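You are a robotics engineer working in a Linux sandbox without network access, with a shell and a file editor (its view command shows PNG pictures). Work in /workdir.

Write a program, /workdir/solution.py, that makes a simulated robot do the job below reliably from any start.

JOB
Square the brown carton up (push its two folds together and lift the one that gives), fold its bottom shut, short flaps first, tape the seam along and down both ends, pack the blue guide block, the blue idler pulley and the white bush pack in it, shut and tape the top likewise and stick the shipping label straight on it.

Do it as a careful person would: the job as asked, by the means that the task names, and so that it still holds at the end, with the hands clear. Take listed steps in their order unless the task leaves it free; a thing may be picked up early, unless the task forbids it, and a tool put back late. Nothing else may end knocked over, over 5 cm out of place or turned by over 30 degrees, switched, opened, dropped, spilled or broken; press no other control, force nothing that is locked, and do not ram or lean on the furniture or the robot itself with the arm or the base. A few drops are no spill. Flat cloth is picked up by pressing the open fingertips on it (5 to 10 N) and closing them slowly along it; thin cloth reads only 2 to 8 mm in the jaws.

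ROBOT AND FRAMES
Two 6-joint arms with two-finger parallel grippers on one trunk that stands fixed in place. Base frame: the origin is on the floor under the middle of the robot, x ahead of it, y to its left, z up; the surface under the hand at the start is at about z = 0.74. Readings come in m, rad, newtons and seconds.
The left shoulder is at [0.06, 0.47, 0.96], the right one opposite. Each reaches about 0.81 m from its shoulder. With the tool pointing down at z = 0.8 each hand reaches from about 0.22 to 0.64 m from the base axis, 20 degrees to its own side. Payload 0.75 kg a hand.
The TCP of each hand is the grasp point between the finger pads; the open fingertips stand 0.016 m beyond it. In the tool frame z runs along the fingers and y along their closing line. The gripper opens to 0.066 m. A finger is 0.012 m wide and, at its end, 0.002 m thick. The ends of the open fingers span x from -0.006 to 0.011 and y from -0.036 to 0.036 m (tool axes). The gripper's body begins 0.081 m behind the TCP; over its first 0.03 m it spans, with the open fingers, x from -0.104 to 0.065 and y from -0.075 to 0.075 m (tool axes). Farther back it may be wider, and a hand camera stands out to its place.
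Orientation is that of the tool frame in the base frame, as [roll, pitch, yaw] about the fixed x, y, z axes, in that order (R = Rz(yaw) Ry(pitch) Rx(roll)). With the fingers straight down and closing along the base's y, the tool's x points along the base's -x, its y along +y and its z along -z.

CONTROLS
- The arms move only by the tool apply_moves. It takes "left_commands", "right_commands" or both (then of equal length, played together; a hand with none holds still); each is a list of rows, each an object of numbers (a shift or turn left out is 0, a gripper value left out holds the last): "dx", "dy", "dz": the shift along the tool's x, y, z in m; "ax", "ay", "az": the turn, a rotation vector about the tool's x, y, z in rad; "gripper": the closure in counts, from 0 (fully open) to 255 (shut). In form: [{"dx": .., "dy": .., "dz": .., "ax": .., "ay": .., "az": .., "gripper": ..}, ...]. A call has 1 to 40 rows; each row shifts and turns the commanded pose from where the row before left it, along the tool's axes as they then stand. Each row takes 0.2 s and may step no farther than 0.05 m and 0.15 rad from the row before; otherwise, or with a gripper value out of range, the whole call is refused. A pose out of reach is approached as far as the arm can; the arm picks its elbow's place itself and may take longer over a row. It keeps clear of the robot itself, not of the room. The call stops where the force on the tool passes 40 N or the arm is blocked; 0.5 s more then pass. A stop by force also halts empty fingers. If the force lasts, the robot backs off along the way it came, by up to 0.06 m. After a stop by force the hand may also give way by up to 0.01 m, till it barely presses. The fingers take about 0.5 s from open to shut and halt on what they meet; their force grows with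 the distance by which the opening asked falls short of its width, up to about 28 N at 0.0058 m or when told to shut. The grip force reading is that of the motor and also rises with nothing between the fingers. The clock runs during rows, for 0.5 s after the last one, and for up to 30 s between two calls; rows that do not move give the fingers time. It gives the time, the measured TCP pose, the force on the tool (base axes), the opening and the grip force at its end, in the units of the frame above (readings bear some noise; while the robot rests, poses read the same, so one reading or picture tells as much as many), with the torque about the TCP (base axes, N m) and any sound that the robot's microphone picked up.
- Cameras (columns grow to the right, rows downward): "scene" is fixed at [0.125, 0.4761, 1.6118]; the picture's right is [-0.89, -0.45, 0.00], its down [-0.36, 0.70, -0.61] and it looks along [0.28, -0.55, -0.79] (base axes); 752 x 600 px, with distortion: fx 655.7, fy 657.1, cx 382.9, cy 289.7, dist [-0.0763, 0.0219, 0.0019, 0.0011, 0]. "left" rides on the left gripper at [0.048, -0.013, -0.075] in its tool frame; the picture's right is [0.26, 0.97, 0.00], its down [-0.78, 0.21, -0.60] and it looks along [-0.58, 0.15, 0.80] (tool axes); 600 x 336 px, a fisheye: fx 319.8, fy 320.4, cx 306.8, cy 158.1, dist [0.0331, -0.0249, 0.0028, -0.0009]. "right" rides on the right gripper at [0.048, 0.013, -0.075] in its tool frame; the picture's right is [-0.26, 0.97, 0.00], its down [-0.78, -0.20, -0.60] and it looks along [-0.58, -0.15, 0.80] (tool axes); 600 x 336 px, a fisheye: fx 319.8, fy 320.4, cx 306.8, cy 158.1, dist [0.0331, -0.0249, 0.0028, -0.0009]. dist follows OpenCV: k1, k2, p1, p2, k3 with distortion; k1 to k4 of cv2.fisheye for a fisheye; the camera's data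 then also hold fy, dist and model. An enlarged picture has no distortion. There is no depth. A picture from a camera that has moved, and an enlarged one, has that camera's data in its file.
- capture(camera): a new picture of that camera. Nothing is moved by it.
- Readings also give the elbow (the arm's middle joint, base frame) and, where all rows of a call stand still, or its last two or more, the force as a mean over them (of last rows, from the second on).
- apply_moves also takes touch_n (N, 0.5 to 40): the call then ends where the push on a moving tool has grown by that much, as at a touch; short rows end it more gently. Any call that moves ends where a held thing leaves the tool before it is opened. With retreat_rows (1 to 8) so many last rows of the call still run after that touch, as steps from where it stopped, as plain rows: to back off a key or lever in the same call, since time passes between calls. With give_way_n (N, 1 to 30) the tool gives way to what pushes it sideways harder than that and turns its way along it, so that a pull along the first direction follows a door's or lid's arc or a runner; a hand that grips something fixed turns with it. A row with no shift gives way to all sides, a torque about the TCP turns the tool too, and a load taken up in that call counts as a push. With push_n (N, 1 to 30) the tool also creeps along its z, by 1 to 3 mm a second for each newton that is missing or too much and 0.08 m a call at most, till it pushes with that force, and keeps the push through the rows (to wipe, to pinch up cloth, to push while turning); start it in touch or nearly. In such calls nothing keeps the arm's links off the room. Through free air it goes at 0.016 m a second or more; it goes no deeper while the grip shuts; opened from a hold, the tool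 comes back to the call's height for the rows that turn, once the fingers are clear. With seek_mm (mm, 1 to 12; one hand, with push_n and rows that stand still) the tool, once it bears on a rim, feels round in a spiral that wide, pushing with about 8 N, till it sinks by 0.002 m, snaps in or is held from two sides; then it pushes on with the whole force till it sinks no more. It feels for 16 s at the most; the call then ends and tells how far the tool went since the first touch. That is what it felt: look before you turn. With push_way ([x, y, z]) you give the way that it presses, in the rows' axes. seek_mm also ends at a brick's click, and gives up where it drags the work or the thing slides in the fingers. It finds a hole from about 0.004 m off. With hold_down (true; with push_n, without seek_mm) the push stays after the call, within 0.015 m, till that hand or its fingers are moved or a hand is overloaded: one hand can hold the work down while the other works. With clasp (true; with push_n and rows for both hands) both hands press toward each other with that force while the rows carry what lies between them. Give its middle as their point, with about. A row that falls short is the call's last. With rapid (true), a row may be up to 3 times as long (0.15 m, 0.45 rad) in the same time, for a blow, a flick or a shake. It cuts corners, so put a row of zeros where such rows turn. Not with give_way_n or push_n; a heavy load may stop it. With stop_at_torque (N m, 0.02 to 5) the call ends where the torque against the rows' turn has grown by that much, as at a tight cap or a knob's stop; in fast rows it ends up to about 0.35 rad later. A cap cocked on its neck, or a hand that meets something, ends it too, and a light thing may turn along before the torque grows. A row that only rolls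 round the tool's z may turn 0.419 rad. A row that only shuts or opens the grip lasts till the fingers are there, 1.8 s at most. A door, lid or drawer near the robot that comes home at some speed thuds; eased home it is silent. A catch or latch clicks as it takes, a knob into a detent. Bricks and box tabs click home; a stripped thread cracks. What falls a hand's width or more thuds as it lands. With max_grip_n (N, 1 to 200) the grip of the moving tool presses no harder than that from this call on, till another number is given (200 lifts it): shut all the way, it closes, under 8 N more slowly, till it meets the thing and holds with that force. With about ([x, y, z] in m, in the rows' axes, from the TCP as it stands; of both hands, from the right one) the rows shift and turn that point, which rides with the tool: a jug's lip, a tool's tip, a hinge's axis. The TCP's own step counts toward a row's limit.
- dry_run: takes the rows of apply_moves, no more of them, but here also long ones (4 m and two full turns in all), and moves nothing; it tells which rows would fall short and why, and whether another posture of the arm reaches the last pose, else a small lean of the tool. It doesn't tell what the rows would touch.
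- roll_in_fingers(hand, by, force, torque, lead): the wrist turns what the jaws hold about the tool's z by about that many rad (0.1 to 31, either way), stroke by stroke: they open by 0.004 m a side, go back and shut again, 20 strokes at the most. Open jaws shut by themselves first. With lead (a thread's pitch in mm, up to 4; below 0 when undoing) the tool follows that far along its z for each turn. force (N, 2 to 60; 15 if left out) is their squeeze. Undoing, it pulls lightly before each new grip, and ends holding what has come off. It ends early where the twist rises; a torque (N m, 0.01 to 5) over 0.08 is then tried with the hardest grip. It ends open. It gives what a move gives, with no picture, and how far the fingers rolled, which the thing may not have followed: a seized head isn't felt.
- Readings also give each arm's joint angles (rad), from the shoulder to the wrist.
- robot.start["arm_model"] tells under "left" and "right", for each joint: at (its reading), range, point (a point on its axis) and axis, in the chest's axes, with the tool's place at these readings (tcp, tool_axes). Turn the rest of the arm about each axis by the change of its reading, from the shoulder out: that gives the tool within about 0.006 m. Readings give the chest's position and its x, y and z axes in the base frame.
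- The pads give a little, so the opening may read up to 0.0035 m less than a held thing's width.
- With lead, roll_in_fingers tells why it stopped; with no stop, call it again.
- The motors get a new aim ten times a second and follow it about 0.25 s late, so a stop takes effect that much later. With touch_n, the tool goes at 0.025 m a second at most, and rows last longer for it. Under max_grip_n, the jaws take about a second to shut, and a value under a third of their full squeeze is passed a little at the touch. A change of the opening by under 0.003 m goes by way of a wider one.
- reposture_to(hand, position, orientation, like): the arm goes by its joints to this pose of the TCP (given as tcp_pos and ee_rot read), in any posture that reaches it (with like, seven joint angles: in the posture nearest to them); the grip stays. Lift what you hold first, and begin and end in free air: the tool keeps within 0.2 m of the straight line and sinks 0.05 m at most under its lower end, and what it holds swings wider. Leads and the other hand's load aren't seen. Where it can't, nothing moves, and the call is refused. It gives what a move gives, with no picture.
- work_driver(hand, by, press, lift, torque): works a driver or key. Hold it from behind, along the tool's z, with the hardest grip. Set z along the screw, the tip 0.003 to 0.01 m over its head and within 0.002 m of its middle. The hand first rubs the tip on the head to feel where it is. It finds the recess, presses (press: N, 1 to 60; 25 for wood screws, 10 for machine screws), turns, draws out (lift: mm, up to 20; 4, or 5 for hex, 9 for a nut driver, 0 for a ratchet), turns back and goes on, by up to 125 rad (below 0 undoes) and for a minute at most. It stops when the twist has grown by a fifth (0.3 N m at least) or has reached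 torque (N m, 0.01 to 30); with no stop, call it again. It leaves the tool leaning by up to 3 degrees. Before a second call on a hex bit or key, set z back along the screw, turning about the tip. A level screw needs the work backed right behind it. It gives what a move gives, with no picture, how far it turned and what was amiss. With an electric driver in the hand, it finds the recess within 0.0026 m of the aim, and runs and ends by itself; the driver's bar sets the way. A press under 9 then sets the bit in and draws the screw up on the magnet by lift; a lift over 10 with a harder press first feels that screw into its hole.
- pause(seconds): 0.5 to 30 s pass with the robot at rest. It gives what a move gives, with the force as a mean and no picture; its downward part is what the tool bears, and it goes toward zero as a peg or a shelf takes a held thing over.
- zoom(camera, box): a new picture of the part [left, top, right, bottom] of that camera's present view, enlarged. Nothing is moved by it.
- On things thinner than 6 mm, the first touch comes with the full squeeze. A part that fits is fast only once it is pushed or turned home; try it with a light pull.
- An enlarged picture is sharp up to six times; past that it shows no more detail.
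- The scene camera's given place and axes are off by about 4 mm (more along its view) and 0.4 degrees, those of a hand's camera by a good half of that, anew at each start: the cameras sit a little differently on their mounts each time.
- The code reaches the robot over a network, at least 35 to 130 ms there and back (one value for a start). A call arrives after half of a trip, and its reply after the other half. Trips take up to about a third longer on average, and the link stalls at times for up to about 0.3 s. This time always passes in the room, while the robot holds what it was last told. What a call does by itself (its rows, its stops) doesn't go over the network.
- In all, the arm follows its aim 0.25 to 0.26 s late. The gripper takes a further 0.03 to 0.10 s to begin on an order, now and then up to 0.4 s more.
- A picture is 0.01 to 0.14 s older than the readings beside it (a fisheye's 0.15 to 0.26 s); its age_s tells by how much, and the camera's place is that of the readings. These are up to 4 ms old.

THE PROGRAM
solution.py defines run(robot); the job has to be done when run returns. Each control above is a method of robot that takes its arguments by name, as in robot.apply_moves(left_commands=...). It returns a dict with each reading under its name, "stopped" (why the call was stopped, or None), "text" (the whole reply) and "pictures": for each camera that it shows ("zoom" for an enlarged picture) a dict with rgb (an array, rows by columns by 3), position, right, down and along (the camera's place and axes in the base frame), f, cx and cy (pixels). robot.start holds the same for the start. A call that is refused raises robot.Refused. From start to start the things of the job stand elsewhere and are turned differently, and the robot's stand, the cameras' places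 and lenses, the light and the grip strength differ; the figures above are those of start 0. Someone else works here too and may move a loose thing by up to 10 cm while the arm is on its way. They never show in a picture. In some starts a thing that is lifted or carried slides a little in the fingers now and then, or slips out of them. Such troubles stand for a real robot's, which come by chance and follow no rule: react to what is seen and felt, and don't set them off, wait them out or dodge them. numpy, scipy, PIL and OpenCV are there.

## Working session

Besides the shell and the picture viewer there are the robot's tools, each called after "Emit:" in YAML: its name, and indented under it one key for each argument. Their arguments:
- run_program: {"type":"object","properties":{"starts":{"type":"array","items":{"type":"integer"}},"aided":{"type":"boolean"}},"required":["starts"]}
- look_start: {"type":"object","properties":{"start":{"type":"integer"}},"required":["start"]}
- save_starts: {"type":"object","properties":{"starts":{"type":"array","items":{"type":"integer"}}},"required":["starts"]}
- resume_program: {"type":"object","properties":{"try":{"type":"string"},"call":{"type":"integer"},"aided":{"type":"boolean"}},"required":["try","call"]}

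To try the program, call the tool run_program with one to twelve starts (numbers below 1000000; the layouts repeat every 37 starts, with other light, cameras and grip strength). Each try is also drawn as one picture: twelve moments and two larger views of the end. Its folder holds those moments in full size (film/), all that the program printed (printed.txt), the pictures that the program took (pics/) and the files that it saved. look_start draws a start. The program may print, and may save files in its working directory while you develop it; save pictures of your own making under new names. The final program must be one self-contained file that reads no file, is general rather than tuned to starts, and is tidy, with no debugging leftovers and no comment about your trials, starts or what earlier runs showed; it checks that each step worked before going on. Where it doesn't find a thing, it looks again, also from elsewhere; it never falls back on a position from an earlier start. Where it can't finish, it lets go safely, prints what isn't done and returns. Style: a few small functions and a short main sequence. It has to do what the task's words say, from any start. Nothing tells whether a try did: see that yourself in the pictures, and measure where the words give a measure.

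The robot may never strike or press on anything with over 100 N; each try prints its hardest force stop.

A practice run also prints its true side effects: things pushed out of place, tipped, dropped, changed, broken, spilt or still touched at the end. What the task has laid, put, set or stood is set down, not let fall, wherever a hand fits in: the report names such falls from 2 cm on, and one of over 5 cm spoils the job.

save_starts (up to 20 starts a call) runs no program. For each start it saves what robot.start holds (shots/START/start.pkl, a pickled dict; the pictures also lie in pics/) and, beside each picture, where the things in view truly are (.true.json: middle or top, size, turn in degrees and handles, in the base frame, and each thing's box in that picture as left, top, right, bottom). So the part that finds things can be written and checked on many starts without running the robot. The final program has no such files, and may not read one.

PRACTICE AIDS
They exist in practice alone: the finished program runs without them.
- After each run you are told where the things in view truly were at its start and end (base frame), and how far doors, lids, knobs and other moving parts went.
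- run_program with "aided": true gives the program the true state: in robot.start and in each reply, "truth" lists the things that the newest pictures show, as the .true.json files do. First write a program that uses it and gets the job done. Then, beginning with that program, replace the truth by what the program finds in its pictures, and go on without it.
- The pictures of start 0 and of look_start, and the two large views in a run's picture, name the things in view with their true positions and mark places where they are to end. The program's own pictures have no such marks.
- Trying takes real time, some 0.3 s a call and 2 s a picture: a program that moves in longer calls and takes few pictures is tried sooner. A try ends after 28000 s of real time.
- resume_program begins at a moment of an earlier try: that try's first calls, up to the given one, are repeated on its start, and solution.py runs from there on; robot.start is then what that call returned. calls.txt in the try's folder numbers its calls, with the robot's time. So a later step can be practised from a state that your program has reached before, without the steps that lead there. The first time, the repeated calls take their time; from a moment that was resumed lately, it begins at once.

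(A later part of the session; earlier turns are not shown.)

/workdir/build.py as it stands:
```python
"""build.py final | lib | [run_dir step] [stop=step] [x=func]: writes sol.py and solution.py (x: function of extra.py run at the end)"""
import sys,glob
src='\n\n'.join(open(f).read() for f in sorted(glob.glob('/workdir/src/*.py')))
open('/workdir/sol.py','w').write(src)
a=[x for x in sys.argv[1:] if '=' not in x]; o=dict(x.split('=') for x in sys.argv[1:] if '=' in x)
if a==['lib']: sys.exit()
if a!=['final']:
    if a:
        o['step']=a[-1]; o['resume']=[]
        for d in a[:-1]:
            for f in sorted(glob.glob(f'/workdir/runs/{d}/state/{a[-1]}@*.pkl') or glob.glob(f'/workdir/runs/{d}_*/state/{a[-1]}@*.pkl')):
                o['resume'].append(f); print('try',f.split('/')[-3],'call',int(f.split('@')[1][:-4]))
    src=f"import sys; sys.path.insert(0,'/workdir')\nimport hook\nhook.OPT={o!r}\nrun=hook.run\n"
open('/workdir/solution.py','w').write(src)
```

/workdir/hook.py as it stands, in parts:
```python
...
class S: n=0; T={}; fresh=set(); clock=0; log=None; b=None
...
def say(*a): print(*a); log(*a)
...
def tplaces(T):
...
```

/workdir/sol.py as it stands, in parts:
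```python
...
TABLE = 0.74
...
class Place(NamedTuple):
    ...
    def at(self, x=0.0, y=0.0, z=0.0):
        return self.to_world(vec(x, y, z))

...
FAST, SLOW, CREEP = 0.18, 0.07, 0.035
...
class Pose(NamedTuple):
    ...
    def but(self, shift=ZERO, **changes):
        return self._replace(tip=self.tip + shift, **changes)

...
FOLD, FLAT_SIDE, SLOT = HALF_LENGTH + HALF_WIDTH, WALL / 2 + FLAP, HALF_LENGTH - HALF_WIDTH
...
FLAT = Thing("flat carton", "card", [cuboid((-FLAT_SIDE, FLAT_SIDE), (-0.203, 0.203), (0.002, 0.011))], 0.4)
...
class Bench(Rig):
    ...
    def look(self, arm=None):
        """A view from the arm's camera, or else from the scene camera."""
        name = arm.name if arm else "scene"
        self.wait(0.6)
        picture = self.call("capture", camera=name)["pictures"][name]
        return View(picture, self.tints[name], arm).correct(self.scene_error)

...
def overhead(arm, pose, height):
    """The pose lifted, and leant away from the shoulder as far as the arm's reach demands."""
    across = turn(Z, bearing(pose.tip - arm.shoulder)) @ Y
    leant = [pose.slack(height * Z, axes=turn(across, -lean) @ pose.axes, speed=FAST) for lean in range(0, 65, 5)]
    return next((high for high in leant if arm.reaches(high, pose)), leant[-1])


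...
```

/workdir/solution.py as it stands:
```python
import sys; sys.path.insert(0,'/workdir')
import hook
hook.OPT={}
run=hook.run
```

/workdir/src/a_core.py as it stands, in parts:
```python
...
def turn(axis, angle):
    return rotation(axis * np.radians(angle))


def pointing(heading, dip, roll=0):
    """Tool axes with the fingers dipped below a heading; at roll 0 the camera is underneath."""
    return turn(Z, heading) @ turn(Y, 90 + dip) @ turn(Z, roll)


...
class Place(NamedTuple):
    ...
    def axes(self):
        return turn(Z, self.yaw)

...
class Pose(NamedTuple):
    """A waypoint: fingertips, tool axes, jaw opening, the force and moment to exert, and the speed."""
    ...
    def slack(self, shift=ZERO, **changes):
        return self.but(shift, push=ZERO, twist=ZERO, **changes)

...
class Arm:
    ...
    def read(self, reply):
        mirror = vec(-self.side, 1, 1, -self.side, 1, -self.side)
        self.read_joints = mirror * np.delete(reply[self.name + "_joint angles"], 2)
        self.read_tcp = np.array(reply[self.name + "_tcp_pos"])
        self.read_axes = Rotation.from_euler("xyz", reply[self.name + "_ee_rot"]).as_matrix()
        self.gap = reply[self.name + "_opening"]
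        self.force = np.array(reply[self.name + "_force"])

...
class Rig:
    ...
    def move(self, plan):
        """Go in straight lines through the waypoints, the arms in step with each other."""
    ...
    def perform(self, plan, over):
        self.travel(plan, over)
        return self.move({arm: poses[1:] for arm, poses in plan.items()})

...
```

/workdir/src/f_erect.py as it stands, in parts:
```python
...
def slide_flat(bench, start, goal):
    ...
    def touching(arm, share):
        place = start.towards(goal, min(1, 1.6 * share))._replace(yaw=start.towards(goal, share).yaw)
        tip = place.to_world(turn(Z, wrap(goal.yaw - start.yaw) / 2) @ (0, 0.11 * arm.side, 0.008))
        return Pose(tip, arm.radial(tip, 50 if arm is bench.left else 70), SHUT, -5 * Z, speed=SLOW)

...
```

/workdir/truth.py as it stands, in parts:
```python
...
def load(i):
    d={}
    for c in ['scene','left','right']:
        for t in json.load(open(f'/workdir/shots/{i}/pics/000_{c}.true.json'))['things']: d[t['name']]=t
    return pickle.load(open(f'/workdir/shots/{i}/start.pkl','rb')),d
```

```bash
cd /workdir && ls runs | tail -30 | tr '\n' ' '; echo; ls runs/036_start0; ls runs/053_start0 runs/053_start0/state; cat extra.py; cat dev.py | head -120; tail -30 runs/053_start0/log.txt
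```

```text
047_start14 048_start0 048_start1 048_start10 048_start11 048_start2 048_start3 048_start4 048_start5 048_start6 048_start7 048_start8 048_start9 049_start0 050_start0 050_start37 050_start6 050_start7 051_start0 051_start6 051_start7 051_start8 052_start1 052_start3 052_start6 052_start8 053_start0 053_start13 053_start24 053_start6 
runs/053_start0:
calls.txt
film
film.png
log.txt
my
pics
printed.txt
sol.txt
solution.py
state

runs/053_start0/state:
0@0.pkl
1@47.pkl
2@61.pkl
3@86.pkl
4@96.pkl
5@109.pkl
from hook import *
def calib(b):
    b.stand_clear(b.arms,cuboid((.3,.6),(-.7,-.4,-.1,.35),[TABLE]))
    v=b.look(); p,m=sol.locate(v,FLAT,MIDDLE,.6,90)
    for arm in b.arms:
        for k in range(14):
            roll=(k*103)%360
            b.look_closely(arm,p.at(),(.34,.27,.4)[k%3],[roll,roll+20,roll-20],(-45,45,0,20,-20)[k%5],(.0,.2)[k%2])
        b.stand_clear([arm],p.to_world(FLAT.corners))
    b.look()
import numpy as np, json, os, time, pickle, glob, cv2
from kin import *
np.set_printoptions(precision=3,suppress=True,linewidth=200)
class Hand: pass
class Bot:
    def __init__(s,robot,src=None):
        s.r=robot; s.h={n:Hand() for n in SIDE}; s.L=s.h['left']; s.Rr=s.h['right']; s.T={}; s.n=0; s.mem={}
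        s.read(robot.start)
        for n,h in s.h.items(): h.name=n; h.ap=h.p.copy(); h.aR=h.R.copy(); h.g=.066
        if src:
            d,n=src; st=pickle.load(open(f'/workdir/runs/{d}/state.pkl','rb'))
            s.log={k:v for k,v in st.items() if k<=n}; s.n=n
            for k,v in st[n]['hands'].items(): s.h[k].ap,s.h[k].aR,s.h[k].g=v
            s.mem=pickle.loads(st[n]['mem']); s.T={**st[n]['T'],**s.T}
        else: s.log={}
    def read(s,r):
        if 'clock' in r:
            s.clock=r['clock']
            for n,h in s.h.items():
                h.p=np.array(r[n+'_tcp_pos']); h.R=Rot.from_euler('xyz',r[n+'_ee_rot']).as_matrix(); h.q=np.array(r[n+'_joint angles'])
                h.f=np.array(r[n+'_force']); h.t=np.array(r[n+'_torque']); h.open=r[n+'_opening']; h.ff=r[n+'_finger_force']
        if 'truth' in r:
            s.fresh={t['name'].replace('brown carton ','') for t in r['truth']}
            for t in r['truth']: s.T[t['name'].replace('brown carton ','')]=t
    def call(s,name,**k):
        r=getattr(s.r,name)(**k); s.n+=1; s.read(r); s.last=r
        known=('left_','right_','chest','clock','truth','pictures','text','stopped','left joints allow','right joints allow','taken','stops so')
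        ex_={a:b for a,b in r.items() if not a.startswith(known) and 'times;' not in a}
        if ex_ or r['stopped']: print('  ! call',s.n,r['stopped'],ex_)
        s.save()
        if any('out of reach' in a for a in ex_): raise Exception('reach')
        return r
    def save(s):
        s.log[s.n]={'hands':{n:(h.ap.copy(),h.aR.copy(),h.g) for n,h in s.h.items()},'mem':pickle.dumps(s.mem),'T':dict(s.T),'meas':{n:(h.p,h.R,h.q,h.f,h.t,h.open) for n,h in s.h.items()}}
        pickle.dump(s.log,open('state.pkl','wb'))
    def keep(s,p,c):
        os.makedirs('my',exist_ok=True); cv2.imwrite(f'my/{s.n:03d}_{c}.png',p['rgb'][:,:,::-1])
        pickle.dump({'cam':{k:v for k,v in p.items() if k!='rgb'},'T':{k:s.T[k] for k in getattr(s,'fresh',[])},'meas':s.log[s.n]['meas']},open(f'my/{s.n:03d}_{c}.pkl','wb')); return p
    def pic(s,c='scene'): return s.keep(s.call('capture',camera=c)['pictures'][c],c)
    def zoom(s,pt,size=.3,c='scene'):
        cam=s.mem.get('scene') or {k:v for k,v in s.r.start['pictures']['scene'].items() if k!='rgb'}
        s.mem['scene']=cam
        u=project(cam,np.array([pt]))[0]; a=size/2*cam['f']/np.linalg.norm(pt-cam['position'])
        b=[max(0,u[0]-a*1.25),max(0,u[1]-a),min(752,u[0]+a*1.25),min(600,u[1]+a)]
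        return s.keep(s.call('zoom',camera=c,box=[int(x) for x in b])['pictures']['zoom'],'zoom')
    def play(s,left=None,right=None,**opt):
        P={n:list(p) for n,p in (('left',left),('right',right)) if p}
        N=max(map(len,P.values()))
        for n in P:
            P[n]+=[P[n][-1]]*(N-len(P[n]))
            q=s.h[n].q
            for p,R,g in P[n]:
                q2,d=ik(n,p,R,q)
                if margin(q2)<.01 or d>.604: raise Exception(f'ik {n} {p} {q2} {d:.3f}')
                q=q2
        for i in range(0,N,40):
            k={}
            for n in P:
                h=s.h[n]; rows=[]
                for p,R,g in P[n][i:i+40]:
                    row=dict(zip(['dx','dy','dz','ax','ay','az'],map(float,np.r_[h.aR.T@(p-h.ap),rv(h.aR.T@R)])))
                    if g is not None and g!=h.g: row['gripper']=float(np.clip(255*(1-g/.066),0,255)); h.g=g
                    rows.append(row); h.ap,h.aR=np.array(p,float),R
                k[n+'_commands']=rows
            r=s.call('apply_moves',**k,**opt)
            if r['stopped'] or opt.get('push_n') or opt.get('give_way_n'):
                for n in P: s.h[n].ap,s.h[n].aR=s.h[n].p.copy(),s.h[n].R.copy()
                s.save()
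                if r['stopped']: return r
        return r
    def line(s,n,*keys,v=.2,w=.7):
        """keys: (p,R,g) with None for unchanged"""
        h=s.h[n]; p0,R0,g0=h.ap,h.aR,h.g; out=[]
        for k in keys:
            k=tuple(k)+(None,)*(4-len(k))
            p=p0 if k[0] is None else np.array(k[0],float); R=R0 if k[1] is None else k[1]; g=g0 if k[2] is None else k[2]
            a=rv(R0.T@R); N=max(1,int(np.ceil(max(np.linalg.norm(p-p0)/(k[3] or v),np.linalg.norm(a)/w)/.2-1e-6)))
            out+=[(p0+(p-p0)*t,R0@ex(a*t),g) for t in np.arange(1,N+1)/N]
            p0,R0,g0=p,R,g
        return out
    def go(s,left=None,right=None,v=.2,w=.7,**opt):
        return s.play(left and s.line('left',*left,v=v,w=w),right and s.line('right',*right,v=v,w=w),**opt)
    def st(s,tag='',hands='lr'):
        o=f'[{s.n}] {tag} t={s.clock}'
        for n,h in s.h.items():
            if n[0] in hands: o+=f' | {n[0]} {h.p} e{np.round((h.p-h.ap)*1000).astype(int)} f{np.round(h.f).astype(int)} o{h.open*1000:.1f}'
        print(o,end=''); s.tr()
    def tr(s):
        T=s.T
        if not T: return print()
        o=' || '
        if 'brown carton' in s.fresh: c=T['brown carton']; o+=f"C{c['centre']} y{c['yaw']:.0f} t{c['tilt']}"
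        for n in sorted(s.fresh):
            if 'now' in T[n] and T[n]['now'] and n not in ('back wall',): o+=' %s=%d'%(''.join(w[0] for w in n.split()[:2]),T[n]['now'])
        print(o)
def project(cam,P):
    P=np.asarray(P,float)-cam['position']; z=P@cam['along']; x=P@cam['right']; y=P@cam['down']; k=cam.get('dist')
    if cam.get('model')=='fisheye':
        r=np.hypot(x,y)+1e-12; t=np.arctan2(r,z); g=t*(1+k[0]*t**2+k[1]*t**4+k[2]*t**6+k[3]*t**8)/r; x,y=x*g,y*g
    else:
        x,y=x/z,y/z
        if k is not None:
            r2=x*x+y*y; g=1+k[0]*r2+k[1]*r2*r2
            x,y=x*g+2*k[2]*x*y+k[3]*(r2+2*x*x),y*g+k[2]*(r2+2*y*y)+2*k[3]*x*y
    return np.stack([x*cam['f']+cam['cx'],y*cam.get('fy',cam['f'])+cam['cy']],-1)
def settle(b,left=None,right=None,tol=.001,n=4):
    G={k:np.array(v,float) for k,v in (('left',left),('right',right)) if v is not None}
    for i in range(n):
        E={k:G[k]-b.h[k].p for k in G}
        if max(np.abs(e).max() for e in E.values())<tol: break
        b.play(**{k:[(b.h[k].ap+E[k],b.h[k].aR,None)] for k in G})
def hz(b,c,box=(240,50,380,130)): return b.keep(b.call('zoom',camera=c,box=list(box))['pictures']['zoom'],'z')
X,Y,Z=np.eye(3)
def gunframe(d,a,n=Z):
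    u=-(d*np.cos(a*D)+n*np.sin(a*D)); v=n*np.cos(a*D)-d*np.sin(a*D); return np.column_stack([u,v,np.cross(u,v)])
ROLLER=V(.107,-.057,0)
def gunpose(b,roller,d,a):
    G=gunframe(d,a); tp,tR=b.mem['grip']; return (roller+G@(tp-ROLLER),G@tR)
def gun(b):
    g=b.T['red tape gun']; print('   gun',*[v for k,v in g.items() if k in ('centre','yaw','tilt')],'in tool',*[np.round(1000*b.Rr.R.T@(V(*x)-b.Rr.p)) for x in (g['centre'],g['handles'][0])])
[78] pic scene views_of<find
    see guide block 294,279 y71.0 m0.16 ERR -22,-142 y71.0
[80] 144s stand_clear<views_of | l -9,210,1049 e 1,0,-1 f 1,2,-2 o66 || C 420,-65,827 y0 up0.00
[82] pic scene views_of<find
    see guide block 288,250 y-58.5 m-0.12 ERR -28,-171 y-58.5
[83] 154s look_closely<views_of | l 263,400,1016 e 1,-0,1 f -0,0,1 o66 || C 420,-65,827 y0 up0.00
[85] pic left look_closely<views_of
    see guide block 318,419 y-0.5 m0.93 ERR 2,-2 y-0.5
===== 3 park the gun
[87] 159s look_closely<take_gun | r 355,-468,940 e 5,1,1 f -5,1,-0 o66 || C 420,-65,827 y0 up0.00
[89] pic right look_closely<take_gun
    see tape gun 466,-476 y9.5 m0.79 ERR 4,-5 y-0.5
[90] 168s take_gun<park_gun | r 401,-511,866 e -0,4,1 f -1,2,1 o50 || C 420,-65,827 y0 up0.00 rw2
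[91] 170s take_gun<park_gun | r 405,-512,746 e 3,3,1 f -1,-1,2 o50 <gun 39,-21,7 -28,-3,-58 t0> || C 420,-65,827 y0 up0.00 rw2
[92] 173s take_gun<park_gun | r 406,-512,847 e 4,2,2 f 0,-1,-7 o22 <gun 38,-23,7 -30,-5,-57 t0> || C 420,-65,827 y0 up0.00 rw2
[93] 175s lay_gun<park_gun | r 450,-633,839 e 0,4,-6 f -2,1,-4 o22 <gun 39,-24,6 -29,-7,-58 t1> || C 420,-65,827 y0 up0.00 rw2
[94] 178s lay_gun<park_gun | r 454,-635,745 e 4,2,0 f -5,2,7 o22 <gun 40,-24,6 -28,-7,-59 t0> || C 420,-65,827 y0 up0.00 rw2
[95] 182s lay_gun<park_gun | r 453,-635,864 e 3,2,-1 f 1,-0,-2 o50 || C 420,-65,827 y0 up0.00 rw2
===== 4 line the carton up
[97] 190s stand_clear<line_up | l 327,518,1052 e 1,1,2 f -2,-0,-1 o66 | r 269,-643,1047 e 2,0,-3 f -2,2,-2 o66 || C 420,-65,827 y0 up0.00
[99] pic scene views_of<find
    see flat carton 415,-156 y-0.1 m0.69 ERR -5,-6 y-0.1
[101] pic scene find_flat<line_up
[102] 199s slide_flat<line_up | l 417,-45,852 e 2,1,4 f -2,3,1 o0 | r 414,-265,850 e -1,1,2 f -1,0,1 o0 || C 420,-65,827 y0 up0.00 lw2 rw2
[103] 204s slide_flat<line_up | l 389,-112,842 e -1,3,-6 f 1,-1,-2 o0 | r 394,-333,853 e 3,2,5 f 0,0,-3 o0 || C 409,-133,827 y-2 up0.00 fb0 lw2 rw2
[104] 209s stand_clear<line_up | l 315,379,1055 e 1,1,5 f 3,-1,1 o66 | r 313,-379,1052 e -0,-2,2 f -2,0,-2 o66 || C 409,-133,827 y-2 up0.00 fb0 lw2 rw2
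[106] pic scene views_of<find
    see flat carton 403,-223 y-2.1 m0.66 ERR -3,-5 y-0.1
[108] pic scene find_flat<line_up
DONE 213s call 109 C 409,-133,827 y-2 up0.00 fb0 lw2 rw2ls: cannot access 'runs/036_start0': No such file or directory
```

View /workdir/start0/pics/000_scene.png

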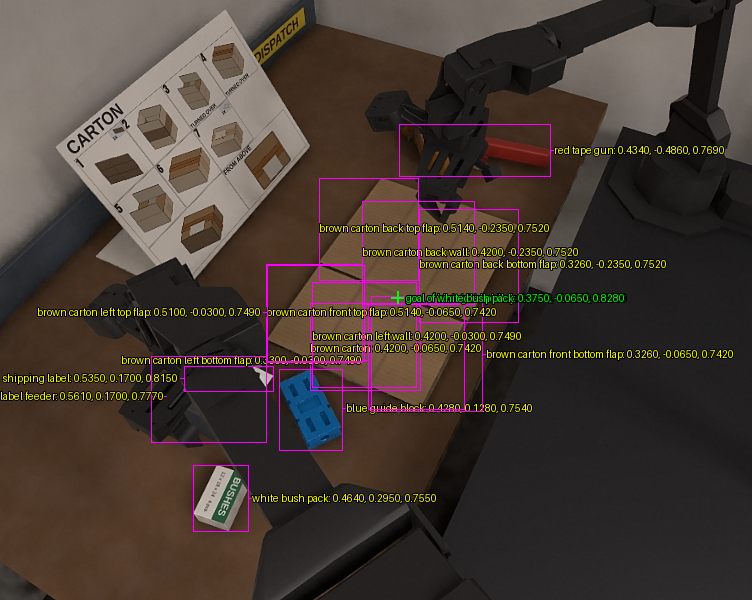

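```bash
cd /workdir && ls runs | head -48 | tr '\n' ' '; for r in 015 016 017 018 019 020 021 022; do echo "== $r"; cat runs/${r}_*/solution.py | grep -v '^import\|^from\|^sys'; done
```

```text
004_start1 005_start1 006_start14 007_start14 008_start6 009_start6 010_start6 011_start6 012_start14 013_start14 014_start14 015_start14 016_start14 017_start14 018_start14 019_start14 020_start14 021_start14 022_start14 023_start14 024_start14 025_start14 026_start14 027_start14 028_start14 029_start14 030_start14 031_start14 032_start14 033_start14 034_start14 035_start14 036_start14 037_start14 038_start14 039_start14 040_start14 041_start14 042_start14 043_start14 044_start14 045_start14 046_start14 047_start14 048_start0 048_start1 048_start10 048_start11 == 015
def run(robot):
    b=Bot(robot,('014_start14',15))
    x=.42
    RL=Rx(-38*D)@DOWN
    RR=Rx(40*D)@DOWN
    pl=V(x,.062,.742)-RL@V(0,0,.016)
    for z in (.759,.7575,.7605):
        pr=V(x,-.395,z)
        b.go(left=[(pl,)],right=[(pr,RR,0)],v=.05); b.go(right=[(pr+(0,.018,0),)]); settle(b,right=pr+(0,.018,0),tol=.0005); b.st(z)
        b.go(left=[(pl+(0,-.012,-.002),)],right=[(b.Rr.ap+(0,.025,0),)],v=.02); b.st()
        hz(b,'right')
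        b.go(right=[(b.Rr.ap+(0,.012,.04),)],v=.02)
        for i in range(3):
            r=b.go(right=[(b.Rr.ap+(-.003,.009,.004),)],left=[(b.L.ap+(-.004,-.005,0),)],v=.02)
            if b.T['left wall']['now']>6 or r['stopped']: break
        b.st(b.T['left wall']['now']); hz(b,'right')
        if b.T['left wall']['now']>6: break
        b.go(right=[(b.Rr.ap+(0,-.025,-.05),),(pr,)],left=[(pl,)],v=.05)
== 016
def run(robot):
    b=Bot(robot,('015_start14',38))
    x=.42; B=V(x,-.176,.743)
    RR=Rx(40*D)@DOWN; tip=V(0,0,.016)
    C=lambda t: B+.17*V(0,-np.cos(t*D),np.sin(t*D))
    print(b.Rr.p+RR@tip, C(12.5))
    b.go(left=[(b.L.p+(0,-.003,0),)],right=[(C(20)-RR@tip+(0,.004,.004),)],v=.03); b.st()
    for t in (30,45,60,75,88):
        b.go(right=[(C(t)-RR@tip+(0,.002,.004),)],v=.04); b.st(t); hz(b,'right')
    b.pic()
    b.go(right=[(b.Rr.ap+(0,-.05,.04),)],left=[(b.L.ap+(0,.02,.1),)],v=.04); b.st()
    b.call('pause',seconds=5); b.st(); b.pic()
== 017
def run(robot):
    b=Bot(robot,('016_start14',50))
    x=.42; B=V(x,-.174,.743)
    RR=Rx(40*D)@DOWN; tip=V(0,0,.016)
    C=lambda t: B+.17*V(0,-np.cos(t*D),np.sin(t*D))
    def arc(*ts):
        for t in ts:
            b.go(right=[(C(t)-RR@tip+(0,-.002,.0),)],v=.04); b.st(t,'r')
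    arc(75,65,55,45)
    b.call('pause',seconds=10); b.st('','r')
    b.call('pause',seconds=20); b.st('','r'); b.pic()
== 018
def run(robot):
    b=Bot(robot,('016_start14',50))
    b.go(left=[(b.L.ap+(-.02,-.1,.003),)],right=[(b.Rr.ap+(0,-.1,0),)],v=.05); b.st()
    x=.42; B=V(x,b.T['right wall']['pivot'][1],.743); print(B)
    RR=Rx(40*D)@DOWN; tip=V(0,0,.016)
    C=lambda t,r: B+r*V(0,-np.cos(t*D),np.sin(t*D))
    def arc(*ts,r=.158):
        for t in ts:
            RR=Rx((30-(t-90)*.8)*D)@DOWN
            b.go(right=[(C(t,r)-RR@tip,RR)],v=.04); b.st(t,'r')
    arc(90)
    b.go(left=[(b.L.ap+(0,.04,.02),),((.3,.55,1),DOWN,None,.2)],v=.05); b.st()
    arc(100,110,120,130,140); b.pic()
    b.call('pause',seconds=3)
    arc(130,120,110,100,90)
    b.go(right=[(b.Rr.ap+(0,0,.06),)],v=.04); b.st('','r')
    b.call('pause',seconds=5); b.st('','r'); b.pic()
== 019
def run(robot):
    b=Bot(robot)
    b.go(left=[((.3,.55,1.0),DOWN)],right=[((.25,-.6,1.0),DOWN)]); b.pic()
    gun=lambda: print('   gun',*[v for k,v in b.T['red tape gun'].items() if k in ('centre','yaw','tilt','handles','foot_top_z')])
    for tilt,du in ((0,.048),(35,.05),(-30,.02)):
        G=b.T['red tape gun']; Z=Rz(G['yaw']*D)
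        R=Z@Ry(-tilt*D)@DOWN
        p=V(*G['handles'][0])+Z@V(du,0,0); p[2]=.74+.016*np.cos(tilt*D)+.006*abs(np.sin(tilt*D))-.002
        b.go(right=[(p+(0,0,.08),R,.05),(p,None,None,.06)]); b.st(tilt,'r')
        b.go(right=[(None,None,0),(None,)]); gun()
        b.go(right=[(p+(0,0,.1),)],v=.05); b.st('','r'); gun()
        b.call('pause',seconds=5); print(b.Rr.f,b.Rr.t); gun(); b.zoom(p+(0,0,.08),.3)
        b.go(right=[(p+(0,0,0.003),None,None,.05)])
        b.go(right=[(None,None,.05),(None,),(p+(0,0,.1),)]); b.pic(); gun()
== 020
def run(robot):
    b=Bot(robot)
    b.go(left=[((.3,.55,1.0),DOWN)],right=[((.25,-.6,1.0),DOWN)]); b.pic()
    takegun(b)
    d=-X
    P=lambda x,z,a: gunpose(b,V(x,-.25,z),d,a)
    b.go(right=[(b.Rr.ap+(0,0,.1),),P(.52,.85,60)],w=.5); b.st('','r'); gun(b)
    b.zoom(V(.48,-.25,.92),.3); b.zoom(V(.52,-.25,.85),.12); b.pic('right')
    RL=Rx(-25*D)@DOWN
    b.go(left=[((.32,.0,.82),RL,0),((.32,0,.745),None,None,.05)]); b.st()
    for z in (.79,.775,.765,.755): b.go(right=[P(.52,z,60)],v=.04); b.st(z,'r'); gun(b)
    b.zoom(V(.52,-.25,.77),.15)
    for x in (.49,.46,.42,.38): b.go(right=[P(x,.76,60)],v=.04); b.st(x,'r'); gun(b)
    b.zoom(V(.45,-.25,.77),.25)
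    b.go(right=[P(.36,.82,60)],v=.04); b.st(x,'r'); gun(b)
    b.zoom(V(.45,-.25,.77),.25); print([k for k in b.T])
== 021
def run(robot):
    b=Bot(robot,('020_start14',9))
    d=-X
    P=lambda x,z,a: gunpose(b,V(x,-.25,z),d,a)
    for a,x in ((60,.52),(95,.44),(30,.44)):
        b.go(right=[P(x,.80,a)]);
        b.go(right=[P(x,.735,a)],v=.03); b.st(a,'r'); gun(b)
        b.call('pause',seconds=1)
        b.go(right=[P(x-.05,.745,a)],v=.03); b.st(a,'r'); gun(b)
        b.zoom(V(x-.03,-.25,.78),.15)
        b.go(right=[P(x-.05,.80,a)],v=.04); b.st(a,'r')
        b.zoom(V(x-.03,-.25,.78),.15)
== 022
def run(robot):
    b=Bot(robot,('018_start14',68))
    c,eL,eW,eH=cpose(b); print(c,eL,eW,eH)
    def both(c,half,roll,pitch,g=None,v=None,yaw=0):
        o={}
        for n,s in SIDE.items():
            R=Rz(yaw*D)@Ry(roll*D)@frame(V(0,-s,0),x=-Z)@Ry(pitch*D)
            o[n]=(c+Rz(yaw*D)@V(0,s*half,0)-R@V(0,0,.016),R,g,v)
        return o
    def go(*ks,**k): b.go(left=[x['left'] for x in ks],right=[x['right'] for x in ks],**k); b.st()
    go(both(c+(0,0,.17),.17,0,30,.04))
    go(both(c+(0,0,.005),.145,0,30))
    go(both(c+(0,0,.005),.105,0,30),v=.04)
    go(both(c+(0,0,.1),.105,0,0),v=.06); b.pic()
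    c2=V(.39,-.14,.925)
    go(both(c2,.105,90,0),v=.06,w=.5); print(*cpose(b))
    go(both(c2-(0,0,.05),.105,90,0),v=.04); b.pic()
    go(both(c2-(0,0,.05),.16,90,0),v=.04); print(*cpose(b))
    go(both(c2+(0,0,.15),.2,0,45)); b.pic()
```

```bash
cd /workdir && for r in 015 016 018 022; do echo "== $r"; cut -c1-260 runs/${r}_*/printed.txt; done; python3 - <<'E'
import pickle
st=pickle.load(open('runs/022_start14/state.pkl','rb'))
T=st[max(st)]['T']
for k,v in T.items(): print(k,{a:b for a,b in v.items() if a not in('name','box','boxes')})
E
```

```text
== 015
[21] 0.759 t=33.2 | l [0.421 0.074 0.754] e[1 2 0] f[-2  2  2] o0.0 | r [ 0.419 -0.377  0.757] e[2 7 2] f[2 1 1] o0.0 || C[0.42, -0.065, 0.742] y-90 t0 lw=2 rw=2
[22]  t=35.2 | l [0.426 0.068 0.753] e[6 8 0] f[-2  5  2] o0.0 | r [ 0.42  -0.364  0.756] e[ 3 -5  1] f[ 2 -5  0] o0.0 || C[0.422, -0.059, 0.742] y-91 t0 lw=2 rw=2
[27] 2.0 t=41.8 | l [0.429 0.07  0.752] e[22 25 -1] f[-7 20 14] o0.0 | r [ 0.42  -0.357  0.802] e[ 12 -38  -5] f[  2 -21   0] o0.0 || C[0.425, -0.057, 0.755] y-91 t7 lw=2 rw=2
[33] 0.7575 t=48.2 | l [0.427 0.074 0.752] e[ 7  2 -2] f[2 0 0] o0.0 | r [ 0.42  -0.377  0.757] e[0 8 4] f[-3  1  1] o0.0 || C[0.421, -0.053, 0.742] y-92 t0 lw=2 rb=0 rw=2
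[34]  t=50.2 | l [0.425 0.067 0.753] e[5 7 0] f[-3  4  2] o0.0 | r [ 0.424 -0.365  0.757] e[ 3 -5  3] f[ 0 -5  1] o0.0 || C[0.42, -0.059, 0.742] y-91 t0 lw=2 rw=2
[37] 10.8 t=54.4 | l [0.429 0.071 0.752] e[14 16  0] f[-3 10  6] o0.0 | r [ 0.423 -0.356  0.796] e[  6 -18  -2] f[  3 -10  -2] o0.0 || C[0.424, -0.056, 0.745] y-92 t1 lw=10 rw=10
== 016
[ 0.423 -0.345  0.784] [ 0.42  -0.342  0.78 ]
[39]  t=55.9 | l [0.435 0.077 0.752] e[ 5 10  0] f[-4  6  2] o0.0 | r [ 0.419 -0.348  0.812] e[-1 -6 -5] f[ 0 -4 -3] o0.0 || C[0.426, -0.049, 0.751] y-93 t4 lw=8 rw=8
[40] 30 t=57.3 | l [0.436 0.078 0.752] e[ 7 10  0] f[-3  6  2] o0.0 | r [ 0.421 -0.342  0.838] e[  1 -11  -6] f[ 0 -6 -1] o0.0 || C[0.428, -0.048, 0.759] y-93 t8 lw=8 rw=8
[42] 45 t=59.3 | l [0.439 0.081 0.752] e[ 9 13  0] f[-2  6  2] o0.0 | r [ 0.418 -0.311  0.873] e[-2 -7 -6] f[ 0 -4 -2] o0.0 || C[0.428, -0.047, 0.747] y-94 t3 lw=36 rw=36
[44] 60 t=61.2 | l [0.437 0.079 0.752] e[ 7 11 -1] f[-2  4  0] o0.0 | r [ 0.419 -0.274  0.9  ] e[-1 -5 -6] f[-1 -2 -1] o0.0 || C[0.425, -0.05, 0.742] y-95 t0 bb=0 lw=57 rw=57
[46] 75 t=63.2 | l [0.437 0.078 0.751] e[ 7 10 -1] f[-2  4  0] o0.0 | r [ 0.419 -0.234  0.919] e[-1 -6 -4] f[ 0 -2  0] o0.0 || C[0.424, -0.05, 0.742] y-95 t0 bb=0 lw=72 rw=72
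[48] 88 t=65.0 | l [0.435 0.076 0.752] e[ 6  8 -1] f[-2  3  0] o0.0 | r [ 0.418 -0.194  0.933] e[-2 -4  3] f[-3 -3  2] o0.0 || C[0.422, -0.053, 0.745] y-95 t1 lw=86 rw=86
[51]  t=68.5 | l [0.433 0.091 0.839] e[  3   3 -13] f[ 4 -2 -4] o0.0 | r [ 0.42  -0.241  0.964] e[ 0 -1 -5] f[ 2  0 -2] o0.0 || C[0.438, -0.038, 0.811] y-87 t24 bb=0 fb=0 lw=74 rw=74
[52]  t=74.1 | l [0.433 0.091 0.84 ] e[  3   3 -12] f[ 3 -1 -3] o0.0 | r [ 0.42  -0.241  0.966] e[ 0 -1 -4] f[ 2  0 -1] o0.0 || C[0.437, -0.037, 0.812] y-87 t24 bb=0 fb=0 lw=74 rb=0 rw=74
== 018
[51]  t=68.1 | l [ 0.417 -0.024  0.752] e[ 8  8 -4] f[-4  7  1] o0.0 | r [ 0.422 -0.29   0.927] e[ 2  0 -2] f[ 3 -1  0] o0.0 || C[0.414, -0.155, 0.743] y-91 t1 bb=0 lw=89 rw=89
[ 0.42  -0.275  0.743]
[52] 90 t=69.3 | r [ 0.423 -0.285  0.929] e[ 3 -2 14] f[-4 -5 17] o0.0 || C[0.414, -0.155, 0.743] y-91 t1 bb=0 lw=90 rw=90
[53]  t=73.9 | l [0.299 0.549 0.996] e[-1 -1 -4] f[ 0  0 -2] o0.0 | r [ 0.423 -0.281  0.929] e[ 3  2 14] f[-1 -1 13] o0.0 || C[0.414, -0.155, 0.742] y-91 t0 bb=0 lw=91 rw=91
[54] 100 t=75.3 | r [ 0.423 -0.25   0.928] e[ 3  4 14] f[ 0  0 12] o0.0 || C[0.414, -0.155, 0.742] y-91 t0 bb=0 lw=100 rw=100
[55] 110 t=76.8 | r [ 0.422 -0.219  0.921] e[ 2  6 14] f[0 1 9] o0.0 || C[0.414, -0.155, 0.742] y-91 t0 bb=0 lw=110 rw=110
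[56] 120 t=78.3 | r [ 0.418 -0.193  0.902] e[-2  5  7] f[-3 -2  3] o0.0 || C[0.409, -0.17, 0.742] y-90 t0 bb=0 fb=0 lw=124 rw=124
[57] 130 t=79.7 | r [ 0.417 -0.17   0.885] e[-3  3  5] f[-3 -2  2] o0.0 || C[0.41, -0.171, 0.742] y-90 t0 bb=0 fb=0 lw=133 rw=133
[58] 140 t=81.1 | r [ 0.427 -0.155  0.881] e[ 7 -4 20] f[-7 -9 20] o0.0 || C[0.42, -0.161, 0.742] y-89 t0 bb=0 fb=0 lw=135 rw=135
[61] 130 t=86.3 | r [ 0.42  -0.167  0.882] e[0 6 2] f[4 5 4] o0.0 || C[0.412, -0.171, 0.742] y-90 t0 bb=0 fb=0 lw=135 rw=135
[62] 120 t=87.7 | r [ 0.419 -0.193  0.893] e[-1  5 -2] f[3 3 1] o0.0 || C[0.41, -0.182, 0.742] y-90 t0 bb=0 fb=0 lw=129 rw=129
[63] 110 t=89.1 | r [ 0.419 -0.221  0.908] e[-1  4  1] f[4 3 1] o0.0 || C[0.409, -0.187, 0.742] y-90 t0 bb=0 fb=0 lw=121 rw=121
[64] 100 t=90.6 | r [ 0.419 -0.245  0.917] e[-1  8  4] f[3 3 4] o0.0 || C[0.409, -0.188, 0.742] y-90 t0 bb=0 fb=0 lw=113 rw=113
[65] 90 t=92.0 | r [ 0.422 -0.274  0.924] e[2 9 9] f[4 3 9] o0.0 || C[0.409, -0.188, 0.742] y-90 t0 bb=0 fb=0 lw=104 rw=104
[66]  t=94.2 | r [ 0.418 -0.283  0.969] e[-2  0 -6] f[ 1  0 -2] o0.0 || C[0.406, -0.19, 0.742] y-91 t0 bb=0 fb=0 lw=91 rw=91
[67]  t=99.8 | r [ 0.418 -0.283  0.971] e[-2  0 -4] f[ 0  0 -2] o0.0 || C[0.406, -0.19, 0.742] y-91 t0 bb=0 fb=0 lw=91 rw=91
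== 022
[ 0.407 -0.19   0.827] [-0.01 -1.   -0.  ] [ 0.009 -0.     1.   ] [ 1.    -0.01  -0.009]
[69]  t=103.6 | l [ 0.407 -0.002  1.006] e[0 4 1] f[-3  3  0] o40.0 | r [ 0.403 -0.373  1.006] e[-4  0  1] f[-3  1  0] o40.0 || C[0.406, -0.19, 0.742] y-91 t0 bb=0 lw=91 rw=91
[70]  t=105.2 | l [ 0.408 -0.027  0.838] e[ 1  4 -2] f[-2  2  1] o40.0 | r [ 0.405 -0.346  0.847] e[-2  3  7] f[0 0 1] o40.0 || C[0.406, -0.19, 0.742] y-91 t0 bb=0 fb=0 lw=91 rw=91
[71]  t=106.8 | l [ 0.429 -0.05   0.839] e[23 21 -1] f[-8 19  7] o40.3 | r [ 0.417 -0.327  0.845] e[ 10 -18   5] f[  0 -14   6] o39.7 || C[0.421, -0.192, 0.742] y-93 t0 bb=0 fb=0 lw=94 rw=94
[72]  t=109.0 | l [ 0.435 -0.051  0.914] e[ 28  18 -13] f[2 8 0] o40.0 | r [ 0.414 -0.328  0.931] e[  7 -17   5] f[ -1 -10   2] o40.0 || C[0.426, -0.185, 0.83] y-95 t3 bb=0 fb=0 lw=85 rw=85
[74]  t=113.0 | l [ 0.415 -0.003  0.912] e[ 25  16 -13] f[ 5  6 -3] o40.0 | r [ 0.397 -0.276  0.922] e[  7 -15  -3] f[  2 -10  -4] o40.3 || C[0.316, -0.134, 0.923] y-99 t89 bb=0 fb=0 lw=98 rw=98
[ 0.4   -0.147  0.924] [-0.15  -0.989 -0.   ] [ 0.989 -0.15   0.008] [ 0.008 -0.001 -1.   ]
[75]  t=115.0 | l [ 0.413 -0.     0.874] e[23 19 -1] f[-1 12  2] o40.0 | r [ 0.395 -0.273  0.878] e[  5 -12   3] f[ -3 -10   0] o40.3 || C[0.314, -0.133, 0.882] y-99 t89 bb=0 fb=0 lw=98 rw=98
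[77]  t=117.2 | l [0.392 0.035 0.865] e[  2  -1 -10] f[ 2 -3 -4] o40.0 | r [ 0.389 -0.313  0.88 ] e[-1  3  5] f[-2  0  1] o40.0 || C[0.305, -0.134, 0.876] y-96 t90 bt=0 fb=0 ft=0 lw=96 rw=96
[ 0.39  -0.143  0.876] [-0.1   -0.995 -0.   ] [ 0.995 -0.1   -0.002] [-0.002  0.    -1.   ]
[78]  t=120.4 | l [0.393 0.071 1.074] e[  3   0 -13] f[ 1  0 -2] o40.0 | r [ 0.387 -0.354  1.084] e[-3 -2 -3] f[ 1  0 -1] o40.0 || C[0.305, -0.134, 0.876] y-96 t90 fb=0 lw=96 rw=96
brown carton {'centre': [0.305, -0.134, 0.876], 'size': [0.24, 0.101, 0.004], 'yaw': -96.0, 'tilt': 90, 'foot_top_z': [0.826, 0.927]}
blue guide block {'centre': [0.345, 0.125, 0.754], 'size': [0.052, 0.104, 0.028], 'yaw': -87.0, 'tilt': 0, 'foot_top_z': [0.74, 0.768]}
inside {'top': [0.391, -0.143, 0.921], 'size': [0.228, 0.158], 'yaw': -96.0}
blue idler pulley {'centre': [0.286, 0.278, 0.753], 'size': [0.054, 0.054, 0.026], 'yaw': -169.0, 'tilt': 0, 'foot_top_z': [0.74, 0.766]}
white bush pack {'centre': [0.446, 0.267, 0.755], 'size': [0.07, 0.045, 0.03], 'yaw': -21.0, 'tilt': 0, 'foot_top_z': [0.74, 0.77]}
shipping label {'centre': [0.535, 0.17, 0.815], 'size': [0.076, 0.114, 0.0], 'yaw': -90.0, 'tilt': 0, 'foot_top_z': [0.814, 0.816]}
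left bottom flap {'centre': [0.404, -0.012, 0.966], 'handles': [[0.431, -0.012, 1.001]], 'moves': 'turns', 'axis': [1.0, 0.01, 0.0], 'pivot': [0.404, -0.012, 0.923], 'now': 0.0, 'shut_open': [90.0, 0.0]}
front bottom flap {'centre': [0.305, -0.134, 0.97], 'handles': [[0.309, -0.095, 1.005]], 'moves': 'turns', 'axis': [0.1, 0.99, 0.0], 'pivot': [0.305, -0.134, 0.927], 'now': 0.1, 'shut_open': [90.0, 0.0]}
left wall {'centre': [0.404, -0.012, 0.876], 'moves': 'turns', 'axis': [0.0, 0.0, 1.0], 'pivot': [0.489, -0.014, 0.876], 'now': 96.2, 'shut_open': [90.0, 0.0]}
back bottom flap {'centre': [0.478, -0.133, 0.97], 'handles': [[0.474, -0.172, 1.005]], 'moves': 'turns', 'axis': [-0.1, -0.99, 0.0], 'pivot': [0.478, -0.133, 0.927], 'now': 0.0, 'shut_open': [90.0, 0.0]}
label feeder {'centre': [0.561, 0.17, 0.777], 'size': [0.12, 0.118, 0.075], 'yaw': -90.0, 'tilt': 0, 'foot_top_z': [0.74, 0.815]}
back wall {'centre': [0.478, -0.133, 0.876], 'moves': 'turns', 'axis': [0.0, 0.0, 1.0], 'pivot': [0.464, -0.252, 0.876], 'now': 83.8, 'shut_open': [90.0, 0.0]}
left top flap {'centre': [0.404, -0.012, 0.787], 'handles': [[0.404, -0.012, 0.752]], 'moves': 'turns', 'axis': [-1.0, -0.01, 0.0], 'pivot': [0.404, -0.012, 0.83], 'now': 0.0, 'shut_open': [90.0, 0.0]}
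front top flap {'centre': [0.305, -0.134, 0.783], 'handles': [[0.305, -0.134, 0.748]], 'moves': 'turns', 'axis': [-0.1, -0.99, 0.0], 'pivot': [0.305, -0.134, 0.826], 'now': 0.4, 'shut_open': [90.0, 0.0]}
back top flap {'centre': [0.478, -0.133, 0.783], 'handles': [[0.478, -0.133, 0.748]], 'moves': 'turns', 'axis': [0.1, 0.99, 0.0], 'pivot': [0.478, -0.133, 0.826], 'now': 0.1, 'shut_open': [90.0, 0.0]}
red tape gun {'centre': [0.435, -0.658, 0.769], 'size': [0.307, 0.125, 0.058], 'yaw': 11.0, 'tilt': 0, 'foot_top_z': [0.74, 0.798], 'handles': [[0.346, -0.693, 0.769]]}
right wall {'centre': [0.38, -0.255, 0.876], 'moves': 'turns', 'axis': [0.0, 0.0, 1.0], 'pivot': [0.294, -0.254, 0.876], 'now': 96.2, 'shut_open': [90.0, 0.0]}
right bottom flap {'centre': [0.379, -0.255, 0.966], 'handles': [[0.352, -0.255, 1.001]], 'moves': 'turns', 'axis': [-1.0, -0.01, 0.0], 'pivot': [0.379, -0.255, 0.923], 'now': -0.0, 'shut_open': [90.0, 0.0]}
right top flap {'centre': [0.379, -0.255, 0.787], 'handles': [[0.379, -0.255, 0.752]], 'moves': 'turns', 'axis': [1.0, 0.01, 0.0], 'pivot': [0.379, -0.255, 0.83], 'now': -0.0, 'shut_open': [90.0, 0.0]}
leaflet {'centre': [0.829, -0.17, 0.873], 'size': [0.42, 0.193, 0.265], 'yaw': -90.0, 'tilt': 0, 'foot_top_z': [0.74, 1.005]}
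```

```bash
cd /workdir && cat truth.py; python3 - <<'E'
import pickle,hook
b,n,T=pickle.load(open('runs/053_start0/state/5@109.pkl','rb'))
for k,v in T.items():
    if 'wall' in k or k in('brown carton','right bottom flap','left bottom flap'): print(k,{a:b for a,b in v.items() if a in('centre','pivot','now')})
E
grep -n "line the carton" -A40 runs/053_start6/log.txt | cut -c1-200 | head -24
```

```text
import json,pickle
def load(i):
    d={}
    for c in ['scene','left','right']:
        for t in json.load(open(f'/workdir/shots/{i}/pics/000_{c}.true.json'))['things']: d[t['name']]=t
    return pickle.load(open(f'/workdir/shots/{i}/start.pkl','rb')),d
brown carton {'centre': [0.409, -0.133, 0.742]}
left bottom flap {'centre': [0.32, -0.094, 0.749], 'pivot': [0.363, -0.096, 0.749], 'now': 0.0}
left wall {'centre': [0.41, -0.098, 0.749], 'pivot': [0.407, -0.182, 0.75], 'now': 2.0}
back wall {'centre': [0.403, -0.302, 0.752], 'pivot': [0.398, -0.422, 0.75], 'now': 178.0}
right bottom flap {'centre': [0.312, -0.334, 0.745], 'pivot': [0.355, -0.336, 0.745], 'now': -0.0}
right wall {'centre': [0.401, -0.338, 0.745], 'pivot': [0.404, -0.253, 0.743], 'now': 2.0}
97:===== 4 line the carton up
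98-[113] 204s stand_clear<line_up | l 312,379,1055 e -1,1,5 f 1,-1,-0 o66 | r -9,-208,1050 e 1,1,0 f 1,-1,-2 o66 || C 470,-165,827 y0 up0.00
99-[115] pic scene views_of<find
100-    see flat carton 469,-250 y0.0 m0.81 ERR -1,-0 y0.0
101-[117] pic scene find_flat<line_up
102-FAILED step 4 call 117 207s: the left hand cannot work at [ 0.4   -0.115  0.848] C 470,-165,827 y0 up0.00
103-Traceback (most recent call last):
104-  File "/workdir/hook.py", line 86, in run
105-    log('=====',i,steps[i][0]); steps[i][1](b)
106-                                ~~~~~~~~~~~^^^
107-  File "/workdir/sol.py", line 956, in line_up
108-    slide_flat(bench, place, goal)
109-    ~~~~~~~~~~^^^^^^^^^^^^^^^^^^^^
110-  File "/workdir/sol.py", line 943, in slide_flat
111-    bench.perform({arm: [way[0].slack(0.1 * Z), *way, way[-1].slack(0.02 * Z), way[-1].slack(0.1 * Z, speed=FAST)]
112-    ~~~~~~~~~~~~~^^^^^^^^^^^^^^^^^^^^^^^^^^^^^^^^^^^^^^^^^^^^^^^^^^^^^^^^^^^^^^^^^^^^^^^^^^^^^^^^^^^^^^^^^^^^^^^^^
113-                   for arm, way in ways.items()}, TABLE + 0.15)
114-                   ^^^^^^^^^^^^^^^^^^^^^^^^^^^^^^^^^^^^^^^^^^^^
115-  File "/workdir/sol.py", line 374, in perform
116-    self.travel(plan, over)
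117-    ~~~~~~~~~~~^^^^^^^^^^^^
118-  File "/workdir/sol.py", line 370, in travel
119-    if not self.play({arm: arm.orders_to(poses, over) for arm, poses in plan.items()}):
120-                           ~~~~~~~~~~~~~^^^^^^^^^^^^^
```

```bash
cd /workdir && python3 - <<'E'
import re
p='src/f_erect.py'; s=open(p).read()
s=s.replace("(0, 0.11 * arm.side, 0.008))","(0, 0.04 + 0.11 * arm.side, 0.008))").replace("50 if arm is bench.left","46 if arm is bench.left")
s=s.replace("""[way[0].slack(0.1 * Z), *way, way[-1].slack(0.02 * Z), way[-1].slack(0.1 * Z, speed=FAST)]
                   for arm""","""[overhead(arm, way[0], 0.1), *way, way[-1].slack(0.02 * Z), overhead(arm, way[-1], 0.1)]
                   for arm""")
open(p,'w').write(s)
E
cat > extra.py <<'E'
from hook import *
def trial(b):
    L,R=b.arms; pl=b.places[FLAT.name]; y=pl.axes@Y
    def poses(gl,gr):
        return (Pose(pl.at(0,FOLD+.002,.001+gl*.3),pl.axes@turn(X,-38)@pointing(180,90),gl,-2*Z,speed=CREEP),
                Pose(pl.at(0,-FOLD-.002-gr*.38,.001+gr*.32),pl.axes@turn(X,40)@pointing(0,90),gr,-2*Z,speed=CREEP))
    l,r=poses(0,.011)
    b.perform({L:[overhead(L,l.but(.02*y),.1),l.slack(.02*y+.02*Z,speed=FAST),l.but(.02*y)],R:[overhead(R,r.but(-.02*y),.1),r.slack(-.02*y+.02*Z,speed=FAST),r.but(-.02*y)]},TABLE+.15)
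    o=[]
    for gl,gr,P in [(0,11,12),(0,8,12),(0,14,12),(0,11,8),(0,5,18),(0,17,18),(4,11,8),(4,8,12),(4,14,12)]:
        l,r=poses(gl/1000,gr/1000)
        b.move({L:[l.but(.015*y),l.but(.015*y),l,l.but(push=-P*y-2*Z)],R:[r.but(-.015*y),r.but(-.015*y),r,r.but(push=P*y-2*Z)]})
        b.move({R:[r.but(.035*Z+.004*y,push=P*y-.08*P*Z)]})
        o.append(f"{gl},{gr},{P}:{S.T['left wall']['now']:.0f}")
        if len(o)==1: b.look()
        b.move({L:[l.but(push=-P*y-2*Z),l],R:[r.but(push=P*y-2*Z),r]})
        pl=tplaces(S.T)[FLAT.name]; y=pl.axes@Y
    say(*o)
E
python3 build.py 053 4 x=trial
```

```text
try 053_start0 call 96
try 053_start13 call 108
try 053_start24 call 88
try 053_start6 call 111
```

Emit:
resume_program:
  try: "053_start6"
  call: 111
  aided: true

```text
start 6: the program ran to its end; ended at 308 s after 46 calls; force stops 0; side effects: carton right is still touched; carton back is still touched; picture: runs/054_start6/film.png
truly, at the start (base frame, m): brown carton middle [0.47, -0.165, 0.742], turned -90.0 degrees; blue guide block middle [0.43, 0.058, 0.754], turned 64.0 degrees; brown carton inside top [0.425, -0.165, 0.828], turned -90.0 degrees; blue idler pulley middle [0.343, 0.202, 0.753], turned 3.0 degrees; white bush pack middle [0.459, 0.184, 0.755], turned -126.0 degrees; shipping label middle [0.585, 0.07, 0.815], turned -90.0 degrees; brown carton left bottom flap middle [0.38, -0.13, 0.749], turned to 0.0 degrees (shut 90.0, open 0.0); brown carton front bottom flap middle [0.376, -0.165, 0.742], turned to 0.0 degrees (shut 90.0, open 0.0); brown carton left wall middle [0.47, -0.13, 0.749], turned to 2.0 degrees (shut 90.0, open 0.0); brown carton back bottom flap middle [0.376, -0.335, 0.752], turned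 to 0.0 degrees (shut 90.0, open 0.0); label feeder middle [0.611, 0.07, 0.777], turned -90.0 degrees; brown carton right bottom flap middle [0.38, -0.37, 0.745], turned to -0.0 degrees (shut 90.0, open 0.0); brown carton back wall middle [0.47, -0.335, 0.752], turned to 178.0 degrees (shut 90.0, open 0.0); brown carton left top flap middle [0.56, -0.13, 0.749], turned to 0.0 degrees (shut 90.0, open 0.0); brown carton front top flap middle [0.564, -0.165, 0.742], turned to 0.0 degrees (shut 90.0, open 0.0); brown carton right wall middle [0.47, -0.37, 0.745], turned to 2.0 degrees (shut 90.0, open 0.0)
truly, at the end (base frame, m): brown carton middle [0.41, -0.221, 0.742], turned -89.0 degrees; blue guide block middle [0.463, 0.336, 0.754], turned 90.0 degrees; brown carton inside top [0.365, -0.222, 0.829], turned -89.0 degrees; blue idler pulley middle [0.343, 0.202, 0.753], turned 3.0 degrees; white bush pack middle [0.346, 0.333, 0.755], turned -90.0 degrees; shipping label middle [0.585, 0.07, 0.815], turned -90.0 degrees; brown carton right wall middle [0.414, -0.427, 0.747], turned to 2.0 degrees (shut 90.0, open 0.0); brown carton left wall middle [0.409, -0.186, 0.749], turned to 2.0 degrees (shut 90.0, open 0.0); brown carton back wall middle [0.413, -0.391, 0.753], turned to 178.0 degrees (shut 90.0, open 0.0); brown carton right bottom flap middle [0.324, -0.428, 0.747], turned to -0.0 degrees (shut 90.0, open 0.0); brown carton right top flap middle [0.504, -0.425, 0.747], turned to -0.0 degrees (shut 90.0, open 0.0); brown carton left top flap middle [0.499, -0.184, 0.749], turned to -0.0 degrees (shut 90.0, open 0.0); brown carton left bottom flap middle [0.319, -0.188, 0.749], turned to -0.0 degrees (shut 90.0, open 0.0); brown carton back bottom flap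 middle [0.319, -0.393, 0.753], turned to 0.1 degrees (shut 90.0, open 0.0); red tape gun middle [0.484, -0.629, 0.769], turned 4.0 degrees; brown carton back top flap middle [0.507, -0.389, 0.753], turned to 0.1 degrees (shut 90.0, open 0.0)
truly, parts that move: brown carton left bottom flap turns from 90 (shut) to 0 (open) degrees: 0 at the start, 0 to 0 on the way, -0 at the end; brown carton front bottom flap turns from 90 (shut) to 0 (open) degrees: 0 at the start, 0 to 0.3 on the way, 0.3 at the end; brown carton left wall turns from 90 (shut) to 0 (open) degrees: 2 at the start, 2 to 13.7 on the way, 2 at the end; brown carton back bottom flap turns from 90 (shut) to 0 (open) degrees: 0 at the start, 0 to 0.1 on the way, 0.1 at the end; brown carton right bottom flap turns from 90 (shut) to 0 (open) degrees: -0 at the start, -0 to -0 on the way, -0 at the end; brown carton back wall turns from 90 (shut) to 0 (open) degrees: 178 at the start, 166.3 to 178 on the way, 178 at the end; brown carton left top flap turns from 90 (shut) to 0 (open) degrees: 0 at the start, 0 to 0 on the way, -0 at the end; brown carton front top flap turns from 90 (shut) to 0 (open) degrees: 0 at the start, 0 to 0.4 on the way, 0.3 at the end
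  ! call 146 trial<<module> stopped in row 6 (right hand): the held thing left the tool; the commanded pose is now the measured one {}
0,11,12:14 0,8,12:13 0,14,12:14 0,11,8:2 0,5,18:2 0,17,18:2 4,11,8:2 4,8,12:2 4,14,12:2
DONE 308s call 157 C 410,-221,827 y1 up-0.00 bb0 bt0 fb0 ft0 lw2
```

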